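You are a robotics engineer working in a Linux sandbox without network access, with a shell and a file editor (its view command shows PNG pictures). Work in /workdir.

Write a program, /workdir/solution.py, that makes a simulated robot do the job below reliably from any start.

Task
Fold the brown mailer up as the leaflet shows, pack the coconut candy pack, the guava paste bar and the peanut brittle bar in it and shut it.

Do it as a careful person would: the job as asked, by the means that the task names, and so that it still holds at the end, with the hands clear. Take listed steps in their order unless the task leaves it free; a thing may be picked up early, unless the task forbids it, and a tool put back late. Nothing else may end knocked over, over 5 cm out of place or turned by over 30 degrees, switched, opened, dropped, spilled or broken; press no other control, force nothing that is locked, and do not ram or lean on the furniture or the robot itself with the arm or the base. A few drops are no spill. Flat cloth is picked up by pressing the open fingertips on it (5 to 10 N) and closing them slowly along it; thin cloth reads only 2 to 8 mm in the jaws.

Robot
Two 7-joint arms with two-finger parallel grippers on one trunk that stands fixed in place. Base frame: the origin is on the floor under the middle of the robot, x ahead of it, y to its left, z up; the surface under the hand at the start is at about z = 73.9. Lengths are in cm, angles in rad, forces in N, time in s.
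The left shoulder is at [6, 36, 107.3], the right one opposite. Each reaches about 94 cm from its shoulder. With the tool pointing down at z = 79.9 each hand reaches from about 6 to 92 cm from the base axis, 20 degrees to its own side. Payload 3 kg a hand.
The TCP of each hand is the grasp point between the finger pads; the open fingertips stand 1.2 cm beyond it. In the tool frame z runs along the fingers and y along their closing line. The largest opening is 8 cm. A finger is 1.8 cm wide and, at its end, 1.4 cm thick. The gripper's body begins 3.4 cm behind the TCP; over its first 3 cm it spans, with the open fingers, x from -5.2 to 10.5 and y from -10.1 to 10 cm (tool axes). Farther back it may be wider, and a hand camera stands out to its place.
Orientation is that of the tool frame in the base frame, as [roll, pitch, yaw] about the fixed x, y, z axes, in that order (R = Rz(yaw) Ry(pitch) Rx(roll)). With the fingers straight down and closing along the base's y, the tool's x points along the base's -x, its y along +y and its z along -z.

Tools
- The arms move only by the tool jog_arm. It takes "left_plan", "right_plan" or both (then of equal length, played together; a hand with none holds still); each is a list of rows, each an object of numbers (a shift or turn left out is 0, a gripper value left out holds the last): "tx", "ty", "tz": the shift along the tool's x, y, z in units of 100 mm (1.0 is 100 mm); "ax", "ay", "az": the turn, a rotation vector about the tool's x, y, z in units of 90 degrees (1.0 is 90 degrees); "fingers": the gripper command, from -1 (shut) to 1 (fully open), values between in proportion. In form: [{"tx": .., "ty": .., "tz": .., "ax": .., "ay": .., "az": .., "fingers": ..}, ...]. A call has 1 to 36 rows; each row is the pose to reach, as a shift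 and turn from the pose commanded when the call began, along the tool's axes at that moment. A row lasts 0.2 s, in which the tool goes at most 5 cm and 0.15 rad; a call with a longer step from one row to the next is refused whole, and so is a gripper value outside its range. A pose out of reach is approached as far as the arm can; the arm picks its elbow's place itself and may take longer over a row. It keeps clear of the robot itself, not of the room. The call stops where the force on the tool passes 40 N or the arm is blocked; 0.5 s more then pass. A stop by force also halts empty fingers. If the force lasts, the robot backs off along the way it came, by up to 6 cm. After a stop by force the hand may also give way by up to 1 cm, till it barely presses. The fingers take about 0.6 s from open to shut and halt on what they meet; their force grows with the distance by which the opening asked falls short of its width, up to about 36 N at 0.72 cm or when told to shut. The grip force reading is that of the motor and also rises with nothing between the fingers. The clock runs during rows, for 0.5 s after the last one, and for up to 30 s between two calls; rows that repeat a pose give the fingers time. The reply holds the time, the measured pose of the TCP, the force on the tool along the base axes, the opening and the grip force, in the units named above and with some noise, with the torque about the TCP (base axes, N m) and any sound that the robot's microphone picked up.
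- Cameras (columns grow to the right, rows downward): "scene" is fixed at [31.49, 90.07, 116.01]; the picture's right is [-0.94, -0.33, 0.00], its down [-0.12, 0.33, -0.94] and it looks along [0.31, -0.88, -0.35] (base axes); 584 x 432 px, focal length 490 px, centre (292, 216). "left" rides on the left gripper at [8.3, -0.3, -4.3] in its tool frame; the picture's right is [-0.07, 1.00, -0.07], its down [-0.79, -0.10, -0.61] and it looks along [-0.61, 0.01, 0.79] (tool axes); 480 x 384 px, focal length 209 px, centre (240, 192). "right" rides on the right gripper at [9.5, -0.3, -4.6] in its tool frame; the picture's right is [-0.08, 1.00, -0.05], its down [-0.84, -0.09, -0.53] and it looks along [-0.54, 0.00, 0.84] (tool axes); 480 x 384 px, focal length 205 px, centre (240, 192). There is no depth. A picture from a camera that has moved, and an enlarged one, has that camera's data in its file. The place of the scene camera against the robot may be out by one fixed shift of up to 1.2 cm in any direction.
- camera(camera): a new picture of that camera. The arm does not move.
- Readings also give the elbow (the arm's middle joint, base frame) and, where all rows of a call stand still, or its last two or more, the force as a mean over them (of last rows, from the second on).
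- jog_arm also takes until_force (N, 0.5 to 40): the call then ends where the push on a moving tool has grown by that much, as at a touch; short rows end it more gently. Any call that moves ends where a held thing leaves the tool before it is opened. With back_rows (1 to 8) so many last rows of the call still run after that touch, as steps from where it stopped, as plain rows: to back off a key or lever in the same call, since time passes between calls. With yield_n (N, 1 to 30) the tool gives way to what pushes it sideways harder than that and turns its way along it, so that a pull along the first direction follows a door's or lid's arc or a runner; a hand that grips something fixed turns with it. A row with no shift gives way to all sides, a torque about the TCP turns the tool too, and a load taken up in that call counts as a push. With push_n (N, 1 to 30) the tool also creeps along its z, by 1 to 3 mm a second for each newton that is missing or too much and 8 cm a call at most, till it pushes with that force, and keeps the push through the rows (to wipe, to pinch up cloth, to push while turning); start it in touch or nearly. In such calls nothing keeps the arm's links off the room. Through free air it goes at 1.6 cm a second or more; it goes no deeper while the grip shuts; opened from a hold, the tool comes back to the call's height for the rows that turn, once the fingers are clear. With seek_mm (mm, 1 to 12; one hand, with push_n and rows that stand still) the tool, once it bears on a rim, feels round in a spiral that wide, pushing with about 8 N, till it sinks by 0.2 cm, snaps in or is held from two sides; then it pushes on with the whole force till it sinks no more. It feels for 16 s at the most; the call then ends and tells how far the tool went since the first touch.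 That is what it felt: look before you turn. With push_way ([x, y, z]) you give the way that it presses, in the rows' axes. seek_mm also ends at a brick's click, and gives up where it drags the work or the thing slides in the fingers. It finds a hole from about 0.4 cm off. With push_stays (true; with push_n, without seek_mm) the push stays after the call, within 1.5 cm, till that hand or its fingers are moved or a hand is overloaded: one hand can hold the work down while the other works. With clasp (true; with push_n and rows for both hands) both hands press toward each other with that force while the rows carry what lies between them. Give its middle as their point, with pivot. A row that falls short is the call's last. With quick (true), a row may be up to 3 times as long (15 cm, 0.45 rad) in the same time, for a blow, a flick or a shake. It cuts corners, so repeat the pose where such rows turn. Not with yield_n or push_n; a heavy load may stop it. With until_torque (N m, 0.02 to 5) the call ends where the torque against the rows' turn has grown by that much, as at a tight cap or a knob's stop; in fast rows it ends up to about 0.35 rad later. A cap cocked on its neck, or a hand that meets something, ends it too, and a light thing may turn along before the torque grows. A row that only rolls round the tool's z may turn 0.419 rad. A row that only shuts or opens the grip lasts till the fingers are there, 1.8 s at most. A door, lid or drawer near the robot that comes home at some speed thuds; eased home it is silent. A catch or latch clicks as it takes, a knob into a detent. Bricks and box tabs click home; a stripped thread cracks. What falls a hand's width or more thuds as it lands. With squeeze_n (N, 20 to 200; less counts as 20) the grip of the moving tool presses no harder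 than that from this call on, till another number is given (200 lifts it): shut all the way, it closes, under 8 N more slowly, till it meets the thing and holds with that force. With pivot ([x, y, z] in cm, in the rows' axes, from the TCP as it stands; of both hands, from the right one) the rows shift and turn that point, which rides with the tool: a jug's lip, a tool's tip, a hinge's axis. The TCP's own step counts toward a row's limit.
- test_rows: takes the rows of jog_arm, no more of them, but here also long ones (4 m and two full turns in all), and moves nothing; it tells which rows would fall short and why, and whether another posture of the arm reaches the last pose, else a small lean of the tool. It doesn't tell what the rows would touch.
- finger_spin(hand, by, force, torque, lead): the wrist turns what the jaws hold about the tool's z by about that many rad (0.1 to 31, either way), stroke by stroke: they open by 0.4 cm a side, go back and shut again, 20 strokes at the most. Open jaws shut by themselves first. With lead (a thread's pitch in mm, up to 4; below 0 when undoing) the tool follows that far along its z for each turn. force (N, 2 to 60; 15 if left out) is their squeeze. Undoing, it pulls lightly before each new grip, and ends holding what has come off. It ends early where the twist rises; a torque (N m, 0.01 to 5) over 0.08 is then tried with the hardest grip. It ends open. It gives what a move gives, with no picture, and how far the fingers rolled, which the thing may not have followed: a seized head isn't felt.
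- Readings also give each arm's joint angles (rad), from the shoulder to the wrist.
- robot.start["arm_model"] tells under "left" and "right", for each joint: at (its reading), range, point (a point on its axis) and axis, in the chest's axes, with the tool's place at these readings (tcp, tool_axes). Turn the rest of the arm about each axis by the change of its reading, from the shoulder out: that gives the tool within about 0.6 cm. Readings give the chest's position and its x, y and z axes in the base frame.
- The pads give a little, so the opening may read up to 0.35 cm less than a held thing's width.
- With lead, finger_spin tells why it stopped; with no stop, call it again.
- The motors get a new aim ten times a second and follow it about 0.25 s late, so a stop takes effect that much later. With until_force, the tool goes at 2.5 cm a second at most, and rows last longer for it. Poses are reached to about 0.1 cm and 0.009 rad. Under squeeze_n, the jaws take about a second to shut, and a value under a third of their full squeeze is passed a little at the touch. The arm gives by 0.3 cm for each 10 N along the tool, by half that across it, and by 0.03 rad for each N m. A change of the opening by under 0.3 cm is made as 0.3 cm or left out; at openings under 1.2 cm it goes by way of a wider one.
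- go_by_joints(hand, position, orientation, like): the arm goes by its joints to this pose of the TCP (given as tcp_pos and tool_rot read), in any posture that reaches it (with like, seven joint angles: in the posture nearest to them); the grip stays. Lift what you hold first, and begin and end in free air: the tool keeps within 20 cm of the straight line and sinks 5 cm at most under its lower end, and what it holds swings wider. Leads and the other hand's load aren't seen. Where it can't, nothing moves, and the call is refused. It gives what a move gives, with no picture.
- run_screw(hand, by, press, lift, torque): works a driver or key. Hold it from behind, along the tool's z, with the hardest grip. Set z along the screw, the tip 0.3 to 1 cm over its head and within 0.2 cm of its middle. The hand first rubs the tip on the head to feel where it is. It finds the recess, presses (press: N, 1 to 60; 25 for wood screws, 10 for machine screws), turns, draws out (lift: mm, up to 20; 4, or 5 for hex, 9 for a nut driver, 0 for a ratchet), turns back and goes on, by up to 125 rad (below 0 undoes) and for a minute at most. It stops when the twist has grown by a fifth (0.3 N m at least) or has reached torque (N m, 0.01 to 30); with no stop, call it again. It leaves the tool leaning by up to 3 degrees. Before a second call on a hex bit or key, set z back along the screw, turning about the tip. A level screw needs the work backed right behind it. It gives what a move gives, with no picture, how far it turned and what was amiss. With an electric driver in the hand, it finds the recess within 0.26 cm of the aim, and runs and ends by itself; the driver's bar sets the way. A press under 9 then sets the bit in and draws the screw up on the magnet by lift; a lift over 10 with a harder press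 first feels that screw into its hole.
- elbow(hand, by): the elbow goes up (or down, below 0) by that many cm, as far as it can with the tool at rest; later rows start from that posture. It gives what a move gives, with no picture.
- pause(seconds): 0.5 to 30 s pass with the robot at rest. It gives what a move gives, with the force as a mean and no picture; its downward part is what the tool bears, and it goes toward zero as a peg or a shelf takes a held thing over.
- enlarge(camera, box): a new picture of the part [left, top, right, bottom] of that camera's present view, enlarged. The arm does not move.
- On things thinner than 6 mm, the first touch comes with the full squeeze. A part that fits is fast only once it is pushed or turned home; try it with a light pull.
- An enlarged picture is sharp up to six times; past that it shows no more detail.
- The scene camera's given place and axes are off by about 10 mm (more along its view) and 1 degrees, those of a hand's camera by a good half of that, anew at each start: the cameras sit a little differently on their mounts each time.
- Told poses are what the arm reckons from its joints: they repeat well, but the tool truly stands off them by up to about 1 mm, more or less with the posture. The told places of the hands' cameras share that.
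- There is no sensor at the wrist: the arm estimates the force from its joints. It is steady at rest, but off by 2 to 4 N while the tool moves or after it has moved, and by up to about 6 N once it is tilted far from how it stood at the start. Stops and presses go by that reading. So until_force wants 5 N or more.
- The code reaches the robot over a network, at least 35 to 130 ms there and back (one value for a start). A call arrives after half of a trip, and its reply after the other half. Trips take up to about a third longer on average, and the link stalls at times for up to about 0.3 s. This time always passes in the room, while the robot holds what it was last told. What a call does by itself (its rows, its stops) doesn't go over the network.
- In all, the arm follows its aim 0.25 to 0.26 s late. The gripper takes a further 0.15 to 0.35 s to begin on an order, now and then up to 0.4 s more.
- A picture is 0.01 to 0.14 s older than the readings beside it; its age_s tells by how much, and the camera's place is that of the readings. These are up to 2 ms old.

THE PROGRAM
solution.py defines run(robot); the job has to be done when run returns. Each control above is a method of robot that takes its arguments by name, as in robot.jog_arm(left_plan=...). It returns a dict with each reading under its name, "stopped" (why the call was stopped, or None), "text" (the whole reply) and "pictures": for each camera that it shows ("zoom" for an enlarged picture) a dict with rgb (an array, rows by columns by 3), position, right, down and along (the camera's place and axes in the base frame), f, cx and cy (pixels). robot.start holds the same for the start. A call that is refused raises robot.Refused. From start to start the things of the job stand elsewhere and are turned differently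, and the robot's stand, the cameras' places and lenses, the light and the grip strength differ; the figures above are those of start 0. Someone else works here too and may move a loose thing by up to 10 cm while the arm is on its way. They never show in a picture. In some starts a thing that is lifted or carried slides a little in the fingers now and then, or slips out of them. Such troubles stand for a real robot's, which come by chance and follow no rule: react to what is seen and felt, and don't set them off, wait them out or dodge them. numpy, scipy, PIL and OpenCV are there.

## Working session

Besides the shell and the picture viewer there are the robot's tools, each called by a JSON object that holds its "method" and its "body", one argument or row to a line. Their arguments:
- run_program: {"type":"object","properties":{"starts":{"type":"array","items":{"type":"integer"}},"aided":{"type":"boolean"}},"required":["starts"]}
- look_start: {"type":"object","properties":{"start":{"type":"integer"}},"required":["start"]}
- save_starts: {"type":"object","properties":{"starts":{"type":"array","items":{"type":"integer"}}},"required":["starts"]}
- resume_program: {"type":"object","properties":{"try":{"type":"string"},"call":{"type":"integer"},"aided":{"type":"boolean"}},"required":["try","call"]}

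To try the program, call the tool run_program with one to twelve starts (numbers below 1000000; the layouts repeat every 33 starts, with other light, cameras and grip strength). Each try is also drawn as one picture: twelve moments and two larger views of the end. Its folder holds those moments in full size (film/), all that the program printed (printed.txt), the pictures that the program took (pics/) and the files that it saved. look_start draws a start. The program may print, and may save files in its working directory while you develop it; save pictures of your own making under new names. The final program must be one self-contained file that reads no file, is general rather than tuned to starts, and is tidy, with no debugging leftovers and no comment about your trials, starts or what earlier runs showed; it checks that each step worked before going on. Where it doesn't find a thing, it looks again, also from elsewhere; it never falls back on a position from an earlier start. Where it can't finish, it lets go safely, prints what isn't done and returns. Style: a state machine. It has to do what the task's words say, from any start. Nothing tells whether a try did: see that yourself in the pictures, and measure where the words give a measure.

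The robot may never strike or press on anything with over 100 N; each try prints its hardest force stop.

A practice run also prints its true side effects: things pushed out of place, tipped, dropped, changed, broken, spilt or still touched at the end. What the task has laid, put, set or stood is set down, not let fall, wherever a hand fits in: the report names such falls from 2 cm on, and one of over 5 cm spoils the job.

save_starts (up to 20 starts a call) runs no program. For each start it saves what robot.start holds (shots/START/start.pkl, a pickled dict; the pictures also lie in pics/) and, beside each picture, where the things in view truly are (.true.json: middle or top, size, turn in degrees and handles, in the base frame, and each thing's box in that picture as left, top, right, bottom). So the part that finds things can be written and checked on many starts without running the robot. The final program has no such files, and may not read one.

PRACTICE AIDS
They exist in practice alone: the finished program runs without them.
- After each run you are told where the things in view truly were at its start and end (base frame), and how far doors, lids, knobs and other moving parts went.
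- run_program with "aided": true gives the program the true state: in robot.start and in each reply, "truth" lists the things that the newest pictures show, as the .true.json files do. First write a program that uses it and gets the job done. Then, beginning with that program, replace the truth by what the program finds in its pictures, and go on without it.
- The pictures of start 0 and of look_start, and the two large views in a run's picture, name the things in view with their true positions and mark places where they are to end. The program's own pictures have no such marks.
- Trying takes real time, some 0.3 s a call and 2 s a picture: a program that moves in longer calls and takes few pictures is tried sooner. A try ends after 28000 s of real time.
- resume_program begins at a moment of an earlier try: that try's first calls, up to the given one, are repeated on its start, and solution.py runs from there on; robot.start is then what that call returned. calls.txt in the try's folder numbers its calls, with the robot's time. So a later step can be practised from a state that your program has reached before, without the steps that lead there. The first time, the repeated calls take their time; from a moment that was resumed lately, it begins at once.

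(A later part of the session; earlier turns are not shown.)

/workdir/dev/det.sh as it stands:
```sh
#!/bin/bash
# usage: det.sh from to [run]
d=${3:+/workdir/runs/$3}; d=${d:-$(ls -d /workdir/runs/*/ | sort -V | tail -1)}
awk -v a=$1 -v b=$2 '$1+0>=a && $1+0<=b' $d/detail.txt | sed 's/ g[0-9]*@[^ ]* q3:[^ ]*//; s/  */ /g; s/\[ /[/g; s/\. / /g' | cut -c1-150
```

```bash
cd /workdir && bash dev/brief.sh 1 ; bash dev/det.sh 78 125 | sed 's/coc=.*\]t[0-9]* //' | grep -v "let_go\|recover"
```

```text
== /workdir/runs/114_start75/
lift_front#72 draw_to_work#87 fold_back#92 
   ! 97 fold_back {'stopped': 'stopped in row 9 (left hand): the held thing left the tool; the commanded pose is now the measured one'}
   TROUBLE 99 fold_back the front wall has slipped out of the fingers BW=70 FW=-1
 recover#99 catch_front#105 
   fit#108l 70 0.16 [-1.78 6.26 5.2 -11.4 t69] -> [-2.67 6.30 5.2 -11.1 t69] |
   TROUBLE 111 catch_front>pinch the left hand has missed the front wall BW=67
 recover#111 catch_front#115 
   fit#118l 279 0.74 [0.10 3.82 5.2 -0.0 t67] -> [0.07 3.87 5.2 0.0 t67] |
 fold_back#133 (b57) crease_back#135 (b99 f46|LBE-37 lid2 RBE-37) take_front#149{press_flat:17,crease_back:34,let_go:17,look:14} fold_ears#165 
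work [ 47  -2 -90] [ 47.31  -2.77 -86.  ] right
 END#165 t310 real269
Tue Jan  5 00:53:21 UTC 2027
78 press_flat lF[1 -1 0] R[2.2 3.9 0.6]F[1 -6 14]w7.94 [0.09 -0.09 -0.1 -0.1]
79 lift_front L[-7.4 -8.1 3.1]F[0 -7 -4]w8.02 rF[0 3 13] FW=16 [0.16 0.55 -0.1 -2.1]
80 lift_front L[-7.3 -8 3.5]F[0 -4 -4]w6.08 rF[0 2 14] FW=24 [0.15 0.74 -0.1 -3.2]
81 lift_front L[-7.3 -7.9 3.6]F[1 -4 -2]w4.22 rF[0 3 14] FW=32 [0.16 0.76 -0.1 -3.4]
82 lift_front L[-7.4 -7.7 3.6]F[2 -4 -2]w2.7 rF[0 3 13] FW=39 [0.16 0.76 -0.1 -3.4]
83 lift_front L[-7.3 -8.1 3.5]F[2 -1 -4]w2.66 rF[0 1 14] FW=37 [0.18 0.71 -0.1 -3.4]
84 pinch L[-7.4 -8.1 3.5]F[1 -1 -2]w1.29 rF[0 1 14] FW=42 [0.18 0.71 -0.1 -3.4]
85 pinch L[-7.3 -8 3.7]F[2 2 4]w0.42 rF[0 0 14] FW=48 [0.16 0.63 -0.1 -3.2]
86 lift_front lF[-1 1 4] R[10.1 3.9 10 ]F[-1 -1 0]w7.98 [0.04 0.74 0.0 -2.0 t1]
87 stand_front_up L[-7.4 -5.7 5.2]F[0 -2 1]w0.3 rF[0 1 1] FW=88 [-0.37 0.08 0.1 -0.4 t1]
88 draw_to L[-8.5 -5.7 5.3]F[2 -1 2]w0.3 R[9.6 2.4 10 ]F[1 0 2]w7.98 [-1.01 -0.56 0.1 -5.1 t1]
89 set_down L[-7.3 -5.7 5.2]F[2 -2 7]w0.3 rF[1 0 2] [-0.30 0.08 0.0 -0.3 t1]
90 set_down L[-7.4 -5.7 5.2]F[2 -1 3]w0.3 rF[1 0 2] [-0.31 0.04 0.1 -0.5 t1]
91 look lF[1 -2 2] R[18.1 -3.1 21 ]F[0 0 1]w7.98 [-0.34 0.03 0.0 -0.5 t1]
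93 fold_back lF[0 1 0] R[6.6 19.3 0.5]F[2 -4 11]w0.0 [0.08 -0.05 -0.1 0.0]
94 fold_back L[-6.8 13.8 13.5]F[1 2 8]w0.3 rF[1 3 10] BW=132 FW=-43 [0.09 9.92 4.1 -1.0 t133]
95 fold_back lF[1 2 8] rF[2 2 10] [0.09 9.92 4.1 -1.0 t133]
96 fold_back L[-6.8 13.6 13.6]F[0 -2 -1]w0.95 rF[2 2 10] BW=119 FW=-10 lid=1 [0.07 8.94 5.0 -0.9 t121]
97 fold_back L[-6.9 13.7 22.1]F[0 0 0]w0.76 rF[1 -1 4] BW=70 FW=-1 [-2.99 5.70 5.3 -10.3 t70]
98 fold_back L[-6.9 13.6 22.1]F[0 0 -1]w0.76 rF[0 -1 4] [-2.99 5.70 5.3 -10.3 t70]
99 fold_back L[-6.9 13.6 22.2]F[0 0 -1]w0.0 rF[0 -2 4] [-2.99 5.70 5.3 -10.3 t70]
102 withdraw lF[0 -1 -2] R[7.8 21 21.3]F[1 -1 0]w3.0 [-1.86 5.84 5.2 -11.3 t69]
106 catch_front L[-27 0 24.]F[1 -1 0]w7.98 R[27 -0.1 24 ]F[1 -2 2]w7.94 [-1.78 6.26 5.2 -11.4 t69]
109 catch_front L[-7.5 2.8 14.1]F[1 0 -1]w5.97 rF[0 -1 2] BW=67 [0.09 3.40 5.2 -0.1 t67]
110 pinch L[-7.5 2.8 14.2]F[0 0 0]w1.29 rF[0 -1 2] [0.10 3.39 5.2 -0.1 t67]
111 pinch L[-7.5 2.8 14.2]F[0 0 0]w0.0 rF[1 -1 2] [0.10 3.39 5.2 -0.1 t67]
113 withdraw L[-7.6 5.6 21.1]F[0 -1 -2]w3.0 rF[0 -1 2] [0.10 3.39 5.2 -0.0 t67]
116 catch_front L[-27 0 24.]F[2 -1 0]w8.02 R[27 0.1 24 ]F[1 0 3]w7.94 [0.10 3.82 5.2 -0.0 t67]
119 catch_front L[-7.5 -0.7 14.5]F[0 1 0]w6.0 rF[1 -1 3] [0.07 3.44 5.2 0.0 t67]
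120 pinch L[-7.5 -0.6 14.5]F[1 1 -1]w1.29 rF[1 -1 3] [0.07 3.44 5.2 0.0 t67]
121 pinch L[-7.5 -0.6 14.5]F[1 1 0]w0.27 rF[1 -1 3] FW=-5 [0.07 3.72 5.3 0.0 t66]
122 catch_front L[-7.5 -5.7 5.3]F[1 -1 2]w0.3 rF[2 -1 3] BW=57 FW=85 [0.12 0.03 0.3 -0.3 t4]
123 set_down L[-7.5 -5.7 5 ]F[1 -1 2]w0.3 rF[2 -1 3] FW=87 [0.12 0.03 0.2 -0.3 t2]
124 set_down L[-7.4 -5.7 4.7]F[0 -2 2]w0.3 rF[2 -1 3] FW=88 [0.13 0.05 0.0 -0.3 t1]
125 set_down L[-7.5 -5.7 4.5]F[0 -2 6]w0.3 rF[2 -1 3] [0.13 0.05 -0.1 -0.3]
```

```bash
cd /workdir && wc -l src/*.py && cat src/f_job.py
```

```text
   86 src/a_geom.py
   94 src/b_model.py
  330 src/c_vision.py
  186 src/d_arms.py
  165 src/e_plan.py
  910 src/f_job.py
 1771 total
# ---------------------------------------------------------------- the job

LID_LENGTH = 10.97
POSE_DOUBT = {"x": 0.5, "y": 0.5, "yaw": 2}
STATIONS = ((22, 60, 108, facing(180, nod=15)), (18, 48, 106, facing(90)), (31, 42, 119, facing(0, nod=-22)))
OUTER_STATIONS = ((38, 52, 116, facing(0, nod=-10)), (50, 40, 118, facing(0, nod=-22)))
PARTS = ("back wall", "left ears", "right ears", "left wall", "right wall", *SWEETS,
         "left wing", "right wing", "lid")
SWING = (0, 1, 2, 4, 7, 13, 22, 34, 46, 58, 70, 80, 90, 100, 110, 120, 130, 135)
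TRIES = 4


def lid_frame(lid):
    """On the lid's crease of the formed tray, with z along the lid."""
    return pose([0, BACK_CREASE, 7.65], rot(X, lid))


def tuck_frame(lid, tuck):
    return lid_frame(lid) @ pose([0, 0, LID_LENGTH], rot(X, tuck))


class Job:
    """Each state is a method that does one step, checks it and returns the next state.

    A state whose check fails raises Trouble. The hands then get clear and the step is tried again.
    """

    def __init__(self, robot):
        self.robot, self.arms = robot, Arms(robot)
        self.tones, self.mounts, self.survey_views = {}, {}, []
        self.mailer, self.sweets, self.table = None, {}, None
        self.work = self.edge = self.path = None
        self.first = self.holder = self.hold = self.presser = None
        self.pending = self.last_look = self.last_grip = None
        self.done, self.failures = set(), Counter()

    def run(self):
        state = self.survey
        while state:
            try:
                state = state()
            except (Trouble, self.robot.Refused) as trouble:
                print(f"{state.__name__}: {trouble}")
                state = self.after_failure(state)
        undone = [part for part in PARTS if part not in self.done]
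        print(f"Not done: {', '.join(undone)}." if undone else "The mailer is packed and shut.")

    def after_failure(self, state):
        if state in (self.give_up, self.get_clear):
            return None
        self.failures[state.__name__] += 1
        if self.failures[state.__name__] >= TRIES:
            return self.give_up
        if state in (self.survey, self.feel_table, self.plan_slide):
            self.pending = self.survey
        elif state in (self.park_sweet, self.slide_blank, self.lift_front):
            self.pending = self.plan_slide
        elif state not in (self.recover, self.catch_front, self.take_front):
            self.pending = state
        return self.recover

    def finish(self, part):
        self.done.add(part)
        self.failures.clear()

    def formed(self):
        """Whether a side wall holds the front and back walls upright."""
        return bool(self.done & {"left wall", "right wall"})

    def lies_at(self, place):
        return len(places_between(self.mailer, place)) <= 2

    # -- poses

    def at(self, hand, point, axes, spot=(0, 0, 0), on=np.eye(4)):
        """A tool pose in the mailer's frame, or in a frame 'on' it."""
        return frame_of(self.mailer) @ mirrored(hand, on @ tool_at(point, axes, spot))

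    def overhead(self, hand, aside, ahead, z, axes):
        return pose([0, 0, 0], rot(Z, -90)) @ mirrored(hand, tool_at([aside, ahead, z], axes))

    def ready(self, hand):
        """Beside and above the mailer, with the camera on it."""
        return self.at(hand, [18, -3, 21], facing(60))

    def aside(self, hand):
        return self.at(hand, [28, -3, 24], facing(60))

    def on_front(self, hand, angle, length=4.6):
        """Round the front wall, 'length' from its crease, when it stands at that angle."""
        c, s = cos_sin(angle)
        return self.at(hand, [GRIP_X, FRONT_CREASE - length * c, CARD / 2 + length * s], facing(90, nod=90 - angle))

    def under_front(self, hand, angle, nod, opening, depth=2.4, gap=0.0):
        """With the outer finger's pad against the front wall's free edge."""
        c, s = cos_sin(angle)
        return self.at(hand, [GRIP_X, FRONT_CREASE - WALL * c - gap, WALL * s], facing(90, nod=nod),
                       (0, opening / 2, -depth))

    def on_rim(self, hand, above=0):
        """Where a hand holds the upright front wall, leaning out of the other's way."""
        return self.at(hand, [6.7, FRONT_CREASE, 5.1], facing(90, 21), (0, 0, above))

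    def on_wall(self, hand, x, z, opening, lean=0, nod=0):
        """Astride a side wall, with the outer fingertip at x and z."""
        return self.at(hand, [x, -1, z], facing(0, lean, nod), (0, -opening / 2, 0))

    def swung(self, tool, crease, angle):
        """A tool pose turned about the front or the back crease of the base."""
        frame = frame_of(self.mailer)
        return frame @ hinge(crease * Y + CARD / 2 * Z, X, angle) @ np.linalg.inv(frame) @ tool

    def carried(self, angle):
        """Where the holding hand is when it has swung the base up round the back crease."""
        c, s = cos_sin(angle)
        return pose(frame_of(self.mailer)[:3, :3] @ [0, 11.35 * (1 - c), 11.4 * s]) @ self.hold

    def side_of(self, sweet):
        return "left" if sweet["y"] > self.mailer["y"] else "right"

    # -- looking

    def view(self, hand):
        self.arms.take_bearings(hand)
        view = View(self.arms.picture(hand), hand, self.tones[hand]).corrected(self.mounts[hand])
        view.ignore_floor(self.table)
        return view

    def rise(self):
        """Both empty hands straight up, over everything on the table or as far as they reach."""
        with contextlib.suppress(Trouble):
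            self.arms.move({hand: [raised(tool, max(0, 106 - tool[2, 3]))] for hand, tool in self.arms.aim.items()},
                           step=4.5)
        for hand in HANDS:
            self.arms.unwind(hand, 114)

    def go_overhead(self, station, hands=HANDS):
        self.arms.move({hand: self.arms.route(hand, self.overhead(hand, *station)) for hand in hands}, 8, step=4.5)

    def track(self, views, *folds):
        """Brings the mailer's place and the angles of the named creases up to date."""
        doubt = {**POSE_DOUBT, **{fold: 5 for fold in folds}}
        mailer = dict(self.mailer)
        for _ in range(3):
            for fold in folds:
                mailer = folded(mailer, fold, fold_angle(views[0], mailer, fold))
            fit = fit_outline(mailer_shape, mailer, doubt, views)
            if fit.matched > 25 and fit.share > 0.4:
                self.mailer = fit.state
                return
            mailer = search_mailer(views, {**self.mailer, **{key: mailer[key] for key in POSE_DOUBT}})
        raise Trouble("the mailer is not to be seen where it was")

    def look(self, hand, *folds):
        """Looks at the mailer from the hand's ready pose, unless nothing has moved since it last did."""
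        reading, view = self.last_look or (None, None)
        if reading is not self.arms.reading or view.hand != hand:
            self.arms.go(hand, self.ready(hand), 8)
            view = self.view(hand)
            self.last_look = self.arms.reading, view
        self.track([view], *folds)
        return view

    def expect(self, fold, low, high):
        if not low <= self.mailer[fold] <= high:
            raise Trouble(f"the {fold} stands at {self.mailer[fold]:.0f} degrees")

    # -- holding

    def pinch(self, hand, what):
        """Shuts the jaws gently on a single sheet of card."""
        self.arms.set_jaws(hand, *np.linspace(self.arms.opening(hand), 1.3, 7)[1:])
        self.arms.set_jaws(hand, 0)
        if not self.arms.pinches(hand):
            raise Trouble(f"the {hand} hand has missed the {what}")
        self.arms.held[hand] = what

    def let_go(self, hand, opening):
        self.arms.held.pop(hand, None)
        if self.holder == hand:
            self.holder = None
        self.arms.set_jaws(hand, opening, squeeze_n=200)

    def withdraw(self, hand):
        """Empties the hand and draws it back along its fingers, then up, as far as it gets."""
        if self.arms.held.get(hand) in SWEETS and self.arms.carries(hand):
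            height = self.table.z + 16 - self.arms.aim[hand][2, 3]
            self.arms.lift(hand, height, step=1)
            self.arms.approach(hand, self.arms.route(hand, raised(self.last_grip, 14)) + [self.last_grip])
        self.let_go(hand, np.clip(self.arms.opening(hand) + 1.5, 3, 8))
        back, clear = self.arms.aim[hand] @ pose(-6 * Z), self.mailer["z"] + 22
        if self.arms.aim[hand][2, 3] < clear + 1:
            with contextlib.suppress(Trouble):
                self.arms.go(hand, [back, raised(back, max(0, clear - back[2, 3]))], step=[0.8, 1.5])

    def press_flat(self, hand, point, axes, opening):
        """Holds a flat panel down on the table."""
        self.arms.go(hand, [self.at(hand, [*point, z], axes, CAMERA_SIDE) for z in (4, 1.2, -0.3)], opening,
                     step=[3, 0.7, 0.25])

    def stand_front_up(self, hand):
        self.arms.go(hand, [self.on_front(hand, angle, 5) for angle in (67, 78, 90)])
        self.mailer["front"] = 90
        self.holder, self.hold = hand, self.arms.aim[hand]

    def set_down(self):
        self.arms.touch_down(self.holder)
        self.hold = self.arms.aim[self.holder]

    def lower_base(self, lowest=0):
        """The holding hand swings the base back down from wherever it has got to."""
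        way = [self.carried(angle) for angle in SWING[::-1] if angle >= lowest]
        nearest = np.argmin([distance(tool, self.arms.aim[self.holder])[0] for tool in way])
        self.arms.go(self.holder, way[nearest:])

    def draw_to(self, place, *beside):
        """Draws the mailer over the table by its front wall; a hand 'beside' it goes along."""
        back = np.linalg.inv(frame_of(self.mailer))
        places = places_between(self.mailer, place)[1:]
        self.arms.move({hand: [frame_of(each) @ back @ self.arms.aim[hand] for each in places]
                        for hand in (self.holder, *beside)}, step=1)
        self.mailer, self.hold = places[-1], self.arms.aim[self.holder]

    def pinch_rim(self, hand):
        self.arms.approach(hand, [self.at(hand, [16, -7, 15], facing(75)), self.on_rim(hand, 4), self.on_rim(hand)],
                           3 if self.formed() else 4.2)
        self.pinch(hand, "front wall")
        self.holder, self.hold = hand, self.arms.aim[hand]

    def free(self, hand):
        """Frees this hand by giving the front wall to the other."""
        if self.holder == hand:
            self.look(OTHER[hand])
            self.pinch_rim(OTHER[hand])
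            self.let_go(hand, 3)
            self.arms.go(hand, [self.on_rim(hand, 5), self.at(hand, [18, -7, 15], facing(75))], step=[1.5, 3])
        if not self.arms.pinches(self.holder):
            raise Trouble("the front wall is no longer held")

    def stand_back(self):
        """Leaves the mailer standing by itself."""
        if self.holder:
            self.first = self.holder
            self.let_go(self.first, 3)
            self.arms.go(self.first, [self.on_rim(self.first, 5), self.aside(self.first)], step=[1.5, 3])

    def on_wall_top(self, x, z, lean=55):
        return self.at(self.presser, [x, -3, z], facing(90, lean), CAMERA_SIDE)

    def steady(self):
        """The nearer hand bears on a side wall, lest a push on the lid slide the mailer off. Gives the free hand."""
        if not self.presser:
            self.stand_back()
            self.presser = "left" if self.mailer["y"] > 0 else "right"
            self.look(self.presser, "lid")
            self.arms.approach(self.presser, [self.on_wall_top(*place) for place in ((18, 14, 35), (13, 10), (9.55, 8.4))],
                               1.5)
            self.arms.touch_down(self.presser)
            self.arms.lift(self.presser, -0.35, step=0.15)
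        return OTHER[self.presser]

    def hand_for(self, part):
        """The hand on a side where that part is still to do, made free to work."""
        hand = self.holder if f"{OTHER[self.holder]} {part}" in self.done else OTHER[self.holder]
        self.free(hand)
        return hand

    def locate(self, hand, name):
        """Looks for a sweet from where the hand is, then from farther off. Tells how far it has moved."""
        expected = self.sweets[name]
        seen = find_sweets([self.view(hand)], self.mailer, [name], expected)
        for station in (STATIONS[-1], *OUTER_STATIONS, STATIONS[1]):
            if seen:
                break
            self.arms.lift(hand, max(0, 106 - self.arms.aim[hand][2, 3]))
            self.go_overhead(station, [hand])
            seen = find_sweets([self.view(hand)], self.mailer, [name])
        if not seen:
            raise Trouble(f"the {name} is not to be seen")
        self.sweets.update(seen)
        return np.hypot(seen[name]["x"] - expected["x"], seen[name]["y"] - expected["y"])

    def grip_frame(self, hand, name, shift=0.0):
        others = [state for other, state in self.sweets.items() if other != name]
        return self.table.sweet_grip(hand, self.sweets[name], others, shift)

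    def pick(self, hand, name, shift=0.0, lean=0):
        """Takes a sweet by its long sides and lifts it clear of the others."""
        def above(z, lean=0):
            return self.grip_frame(hand, name, shift)[0] @ tool_at([0, 0, z], facing(90, lean))

        for _ in range(TRIES):
            self.arms.go(hand, self.arms.route(hand, above(24)), 8, step=4.5)
            if self.locate(hand, name) > 4 or self.formed() and self.make_room(hand, above(0)):
                continue
            self.arms.go(hand, above(11))
            if self.locate(hand, name) > 1.2:
                continue
            width, grip = self.sweets[name]["width"], above(0.5, lean)
            self.arms.go(hand, raised(grip, 2.5), min(8, width + 2.4), step=1.5)
            if self.view(hand).bare_share(self.sweets[name]) < 0.2:
                break
            self.arms.lift(hand, 8)
        else:
            raise Trouble(f"the {name} does not keep its place")
        self.arms.go(hand, grip, step=0.5, until_force=12)
        if name == COCONUT:
            self.arms.set_jaws(hand, *np.linspace(width, width - 2.1, 4))
        else:
            self.arms.set_jaws(hand, 0, squeeze_n=20)
        if not self.arms.carries(hand):
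            raise Trouble(f"the {name} is not between the fingers")
        self.arms.held[hand], self.last_grip = name, grip
        self.arms.lift(hand, 3.5, step=1)

    def make_room(self, hand, tool):
        """Draws the tray aside if the hand would meet it at that pose. Tells whether it had to."""
        away = Grid.away_from(Grid.drawn([apply(tool, HAND_OUTLINE)[:, :2]]))
        for shift in range(0, 19, 3):
            place = {**self.mailer, "y": self.mailer["y"] + shift * SIDE[hand]}
            if away[Grid.drawn(footprint(mailer_shape(place)))].min() > (2 if shift else 0.5):
< truncated lines 330-633 >
...else self.fold_ears

    def fold_front_ear(self, hand, seconds):
        """Sweeps the ear round with the shut fingers, far enough to spring back square."""
        def beside(angle, z=5.1, gap=0.0):
            c, s = cos_sin(angle)
            across, along = np.abs(cos_sin(angle + 25))
            gap += CARD / 2 + FINGER_HALF_WIDTH * across + FINGER_THICKNESS * along
            return self.at(hand, [9.49 + 3.3 * c + gap * s, FRONT_CREASE + 3.3 * s - gap * c, z], facing(-25))

        self.arms.approach(hand, [beside(0, 9, 1.2), beside(0, gap=1.2)], 0)
        self.arms.go(hand, [beside(angle) for angle in range(0, 151, 10)])
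        self.arms.wait(seconds)
        self.arms.go(hand, [beside(angle) for angle in range(135, 59, -15)] + [beside(60, 12)])

    def fold_back_ear(self, hand, seconds):
        """Pushes the ear in from the side and squeezes it against the back wall."""
        opening, axes = 4.6, facing(-90, 75, 15)

        def pushing(angle, length, z):
            c, s = cos_sin(angle)
            point = [9.69 + length * c + CARD / 2 * s, BACK_CREASE - length * s + CARD / 2 * c, z]
            return self.at(hand, point, axes, (0, -opening / 2 - 1.4 * (angle <= 90), 0))

        def astride(x, width):
            return self.at(hand, [x, 6.15, 5.6], axes, (0, width / 2, 0))

        self.arms.go(hand, [self.at(hand, [24, 0, 14], facing(-25)), self.at(hand, [24, 5, 10], facing(-60, 35)),
                            self.at(hand, [20, 14, 7], axes), self.at(hand, [16, 14, 5], axes)], opening)
        self.arms.go(hand, [pushing(*place) for place in ((-60, 5.3, 4), (-42, 4.3, 4), (-20, 4, 4), (0, 3.8, 4),
                                                          (25, 4.4, 4), (45, 4.6, 4.2))], step=1.2)
        self.arms.go(hand, [pushing(*place) for place in ((60, 4.5, 4.6), (75, 4.3, 5.0), (90, 4.1, 5.2), (105, 2.6, 5.4),
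                                                          (120, 2.6, 5.4), (135, 2.7, 5.3))]
                     + [astride(6.7, opening)], step=0.6)
        for width in (3.4, 2.2):
            self.arms.go(hand, astride(6.7, width), width, step=0.2)
        self.arms.wait(seconds)
        self.arms.go(hand, astride(6.7, 3.4), 3.4, step=0.2)
        self.arms.go(hand, [astride(9, 3.4), astride(16, 3.4), self.at(hand, [22, 2, 8], axes),
                            self.at(hand, [24, -3, 15], facing(-25))], step=[0.8, 1.5, 2, 3])

    def fold_wall(self):
        """Rolls one side wall over its ears and locks it in the base."""
        hand = self.hand_for("wall")
        wall = f"{hand} wall"
        self.look(hand, "back", wall)
        if self.mailer[wall] < 38:
            self.raise_wall(hand)
        else:
            self.bring_wall_back(hand, self.mailer[wall])
        self.roll_wall(hand)
        self.seat_wall(hand)
        self.mailer = {**folded(self.mailer, wall, 90), f"{hand} front ear": 90, f"{hand} back ear": 90}
        self.look(hand, "back", wall)
        self.expect(wall, 80, 100)
        self.mailer = {**folded(self.mailer, wall, 90), "front": 90}
        self.finish(wall)
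        return self.tip_lid_back if f"{OTHER[hand]} wall" in self.done else self.fold_wall

    def raise_wall(self, hand):
        """Tips the mailer so that a fingertip gets under the side wall, and leads the wall up and over."""
        def tipped(angle):
            return self.swung(raised(self.hold, 0.2), BACK_CREASE, -angle)

        def under(x, z):
            return self.at(hand, [x, -3.6, z], facing(-90, 45), CAMERA_SIDE)

        def over(x, z, lean):
            return self.at(hand, [x, -1, z], facing(0, lean, -4), (0, FINGER_THICKNESS, 0))

        self.arms.approach(hand, [self.at(hand, [24, -3, 15], facing(-25)), under(27, 9), under(27, 4), under(27, 1.8)], 0)
        self.arms.go(self.holder, [tipped(angle) for angle in (5, 12, 19, 26)], step=1)
        self.arms.go(hand, under(23.5, 1.8), step=1)
        self.arms.move({self.holder: [tipped(angle) for angle in (19, 12, 5, 2)] + [self.hold],
                        hand: [under(23.3, 3.2), under(23.1, 3.7), under(22.9, 4.2), under(22.8, 4.5)]},
                       step=[1, 1, 1, 1, 0.15])
        self.arms.go(hand, [under(21, 7.5), under(18.8, 9.8)] + [over(*place) for place in (
            (18, 10, 50), (14, 10.4, 50), (9.8, 10.6, 45), (7.2, 10.2, 25), (5.2, 8.8, 5))], step=1)
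        for width in (2, 4, 5.6):
            self.arms.go(hand, self.on_wall(hand, 5.6 + width, 8.6, width), width)

    def bring_wall_back(self, hand, rest):
        """Stands up a side wall that has sprung half open again."""
        def astride(angle, length=6.5, gap=1.3):
            c, s = cos_sin(angle)
            return self.on_wall(hand, 9.82 + length * c + gap * s, length * s - gap * c, 6.6, min(45, 105 - angle), -5)

        self.arms.approach(hand, [self.at(hand, [20, -2, 17], facing(0)), astride(rest, 12), astride(rest)], 6.6)
        self.arms.go(hand, [astride(angle, gap=0.4) for angle in np.linspace(rest, 90, 6)], step=0.8)

    def roll_wall(self, hand):
        """Squeezes the inner wall against the outer one, then rocks and bears down till its tabs click."""
        self.arms.go(hand, [self.on_wall(hand, x, z, 5.6) for x, z in ((10.8, 6.8), (10.3, 5), (10.3, 3.8))], step=0.6)
        for width in (4, 2.8, 2, 1.4):
            self.arms.go(hand, self.on_wall(hand, 10, 3.8, max(width, 1.9), -3), width)
        clicks = self.arms.clicks
        self.arms.set_jaws(hand, 0)
        for z in (3.8, 3.3, 3, 2.8):
            if self.arms.clicks < clicks + 2:
                with contextlib.suppress(Trouble):
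                    self.arms.go(hand, [self.on_wall(hand, 9.97, z, 1, lean) for lean in (12, -4, 0)], step=0.2, turn=0.03)
        thickness = self.arms.opening(hand)
        self.arms.set_jaws(hand, 3)
        if not 0.7 < thickness < 1.2:
            raise Trouble(f"the {hand} side wall did not close round its ears")

    def seat_wall(self, hand):
        """Presses the wall's top home with the palm."""
        self.arms.go(hand, [self.at(hand, [9.5, -1, z], facing(0)) for z in (3.8, 2.3)], step=0.15)
        self.arms.wait(1)
        self.arms.go(hand, [self.at(hand, [9.5, -1, 10], facing(0)), self.at(hand, [13, -4, 15], facing(10))])

    # -- states: packing and shutting

    def tip_lid_back(self):
        """Bends the lid back out of the way by its tuck flap, creasing the flap as well."""
        hand = OTHER[self.holder]
        self.look(hand, "back", "lid")
        start = max(0, self.mailer["lid"] / -88)

        def on_tuck(share, length=5):
            return self.at(hand, [4, 0, length], facing(90), on=tuck_frame(-88 * share, 108 * share))

        self.arms.approach(hand, [self.at(hand, [14, -3, 29], facing(70)), on_tuck(start, 9), on_tuck(start)])
        self.pinch(hand, "tuck flap")
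        self.arms.go(hand, [on_tuck(share, 5.1) for share in np.linspace(start, 1, 13)], step=1)
        self.arms.wait(4)
        self.arms.go(hand, [on_tuck(share, 5.1) for share in (0.85, 0.7, 0.56)], step=1.5)
        self.let_go(hand, 5)
        self.arms.go(hand, on_tuck(0.56, 11))
        self.mailer.update(back=90, lid=-50, tuck=60)
        self.look(hand, "lid")
        self.expect("lid", -80, -38)
        return self.pack_sweet

    def pack_sweet(self):
        """Lays the next sweet in the tray."""
        name = next(name for name in SWEETS if name not in self.done)
        hand = self.side_of(self.sweets[name])
        self.stand_back()
        self.arms.go(OTHER[hand], self.aside(OTHER[hand]), 8)
        if not in_tray(self.look(hand, "lid"), self.mailer, name):
            self.lay_in(hand, name)
            if not in_tray(self.look(hand, "lid"), self.mailer, name):
                raise Trouble(f"the {name} is not in the tray")
        self.finish(name)
        del self.sweets[name]
        self.pending = self.fold_wing
        return self.pack_sweet if self.sweets else self.take_front

    def lay_in(self, hand, name):
        """The palm meets the rim early, so the lower sweets go in aslant, with one end down."""
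        shift, lean, depth = {COCONUT: (1.8, 12, 3.4), GUAVA: (1.5, 4, 3.4), PEANUT: (1.5, 0, 4.3)}[name]
        self.pick(hand, name, shift, lean)
        self.track([self.view(OTHER[hand])])

        def over(x, y, z, lean=0):
            return self.at(hand, [x, y, z], facing(90, lean))

        x, y, _ = mirrored(hand, np.linalg.inv(frame_of(self.mailer)) @ self.last_grip)[:3, 3]
        if x < 27 and y > 10:
            self.arms.go(hand, pose((27 - x) * SIDE[hand] * frame_of(self.mailer)[:3, 0]) @ self.arms.aim[hand], step=2)
        self.arms.go(hand, self.arms.route(hand, over(27, 0, 4.5, lean))
                     + [over(21, -2, 12), over(10, -2, 12), over(2.3, 0, 11)], step=2)
        self.arms.go(hand, over(2.3, 0, depth), step=0.5)
        self.release(hand, name)
        self.arms.go(hand, [over(2.3, 0, 9), over(6, -2, 17)], step=[1, 3])

    def fold_wing(self):
        """Swings a wing in by a pinch, then squeezes it against the lid."""
        hand = self.hand_for("wing")
        wing = f"{hand} wing"
        self.look(hand, "lid", wing)
        opening, axes, lid, rest = 5, facing(90, 68), lid_frame(self.mailer["lid"]), self.mailer[wing]

        def pinching(angle, length=4.6):
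            return self.at(hand, [length, 0, 6.2], facing(90, 55), on=lid @ pose(8.7 * X, rot(Z, -angle)))

        def pushing(angle, length):
            c, s = cos_sin(angle)
            point = [9 + length * c + CARD / 2 * s, -length * s + CARD / 2 * c, 6.4]
            return self.at(hand, point, axes, (0, opening / 2 + 1.4 * (angle <= 90), 0), lid)

        def astride(x, width):
            return self.at(hand, [x, 0.4, 6.4], axes, (0, -width / 2, 0), lid)

        self.arms.go(hand, self.at(hand, [22, -1, 17], facing(60)), opening)
        if rest < 45:
            self.arms.approach(hand, [pinching(rest, 9), pinching(rest)])
            self.pinch(hand, "wing")
            self.arms.go(hand, [pinching(angle) for angle in np.linspace(rest, 105, 8)])
            self.arms.wait(3)
            self.arms.go(hand, [pinching(angle) for angle in (90, 75, 60)])
            self.let_go(hand, opening)
        self.arms.go(hand, [pinching(60, 8.5), pushing(50, 11), pushing(35, 9), pushing(35, 5.5)])
        self.arms.go(hand, [pushing(*place) for place in ((50, 5.5), (70, 5.4), (90, 5.1), (105, 3.5), (120, 3.4),
                                                          (135, 3.5))] + [astride(5.6, opening)], step=0.7)
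        for width in (3.6, 2.4, 1.3):
            self.arms.go(hand, astride(5.6, width), width, step=0.2)
        self.arms.wait(5 + 5 * self.failures["fold_wing"])
        self.arms.go(hand, astride(5.6, 3.4), 3.4, step=0.2)
        self.arms.go(hand, [astride(9, 3.4), astride(16, 3.4), self.at(hand, [22, -3, 17], facing(60))],
                     step=[0.8, 2.5, 3])
        self.mailer[wing] = 97
        self.look(hand, "lid", wing)
        self.expect(wing, 86, 130)
        self.finish(wing)
        return self.lower_lid if f"{OTHER[hand]} wing" in self.done else self.fold_wing

    def lower_lid(self):
        """Bends the lid forward till it stays over the tray with its wings inside."""
        hand = self.steady()
        self.look(hand, "lid")

        def behind(lid, nod, length):
            length, back = (11.1, 11.1 - length) if lid <= nod else (length, 0)
            return self.at(hand, apply(lid_frame(lid), [4.5, CARD / 2, length]), facing(180, nod=nod),
                           (-FINGER_HALF_WIDTH, 0, -back))

        self.arms.go(hand, [self.at(hand, [20, 8, 23], facing(120)), self.at(hand, [14, 16, 24], facing(170, nod=-15)),
                            self.at(hand, [4.5, 17, 22], facing(180, nod=-20)),
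                            pose(2 * frame_of(self.mailer)[:3, 1]) @ behind(-50, -20, 9.8)], 4)
        self.arms.go(hand, [behind(*place) for place in (
            (-35, -20, 9.6), (-20, -20, 9.3), (-5, -20, 8.9), (15, -15, 8.4), (35, -10, 7.9), (60, -5, 7.5))], step=0.7)
        self.arms.wait(4 + 4 * self.failures["lower_lid"])
        self.mailer.update(lid=22, tuck=60)
        self.arms.go(hand, [behind(35, -10, 7.6), behind(10, -20, 7.6), self.at(hand, [6, 12, 18], facing(180, nod=-20)),
                            self.at(hand, [19, 10, 22], facing(130))])
        self.look(hand, "lid")
        self.expect("lid", 5, 60)
        return self.tuck_in

    def tuck_in(self):
        """Astride the lid's front crease, squeezes the flap under and leads it down behind the front wall."""
        hand, span = self.steady(), 4.3
        self.look(hand, "lid")
        if self.mailer["lid"] > 45:
            self.raise_lid(hand)

        def on_lid(lid):
            return apply(lid_frame(lid), [1, CARD / 2, LID_LENGTH - span])

        def astride(lid, tuck, above=0):
            on_tuck = apply(tuck_frame(lid, tuck), [1, CARD / 2, span])
            across = on_lid(lid) - on_tuck
            axes = facing(90, nod=np.degrees(np.arctan2(across[2], across[1])))
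            return self.at(hand, on_tuck + across / 2 + 0.18 * Y, axes, (0, 0, above)), np.linalg.norm(across)

        rest = self.mailer["lid"]
        self.arms.approach(hand, [self.at(hand, [12, 0, 25], facing(80, nod=-20)), astride(rest, 62, 4)[0],
                                  astride(rest, 62)[0]], 7.9)
        for share, tuck in ((0.3, 74), (0.45, 87), (0.6, 100), (0.8, 111), (1, 119)):
            self.arms.go(hand, *astride(rest + share * (43 - rest), tuck), step=0.3)
        self.arms.go(hand, [astride(*place)[0] for place in ((48, 119), (53, 119), (57, 117), (61, 115))], step=0.3)
        for lid, nod, width in ((63, 22, 5.8), (68, 15, 6.6), (78, 10, 6.6), (86, 8, 6.6), (92.5, 8, 6.6)):
            self.arms.go(hand, self.at(hand, on_lid(lid), facing(90, nod=nod), (0, -width / 2, 0)), width, step=0.3)
            if lid == 63:
                self.arms.go(self.presser, [self.on_wall_top(12, 10), self.on_wall_top(16, 14)], step=[0.6, 3])
        self.arms.wait(6)
        self.arms.lift(hand, 10)
        self.mailer.update(lid=90, tuck=90)
        self.look(hand, "lid", "tuck")
        self.expect("lid", 82, 100)
        self.finish("lid")
        return self.get_clear

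    def raise_lid(self, hand):
        """Lifts a lid that hangs too low for its flap to clear the front wall."""
        def under(lid, x=6.3, gap=2.0):
            return self.at(hand, apply(tuck_frame(lid, 48), [x, -gap, 4]), facing(90, 68))

        low = self.mailer["lid"]
        self.arms.approach(hand, [under(low, 15, 2.8), under(low, gap=2.8)], 0)
        self.arms.go(hand, [under(lid) for lid in np.linspace(low, 3, 6)], step=0.8)
        self.arms.wait(4)
        self.arms.go(hand, [under(20), under(40), under(40, 15)], step=1.5)
        self.mailer.update(lid=22, tuck=55)
        self.look(hand, "lid")
        self.expect("lid", 0, 45)

    def get_clear(self):
        self.rise()


def run(robot):
    Job(robot).run()
```

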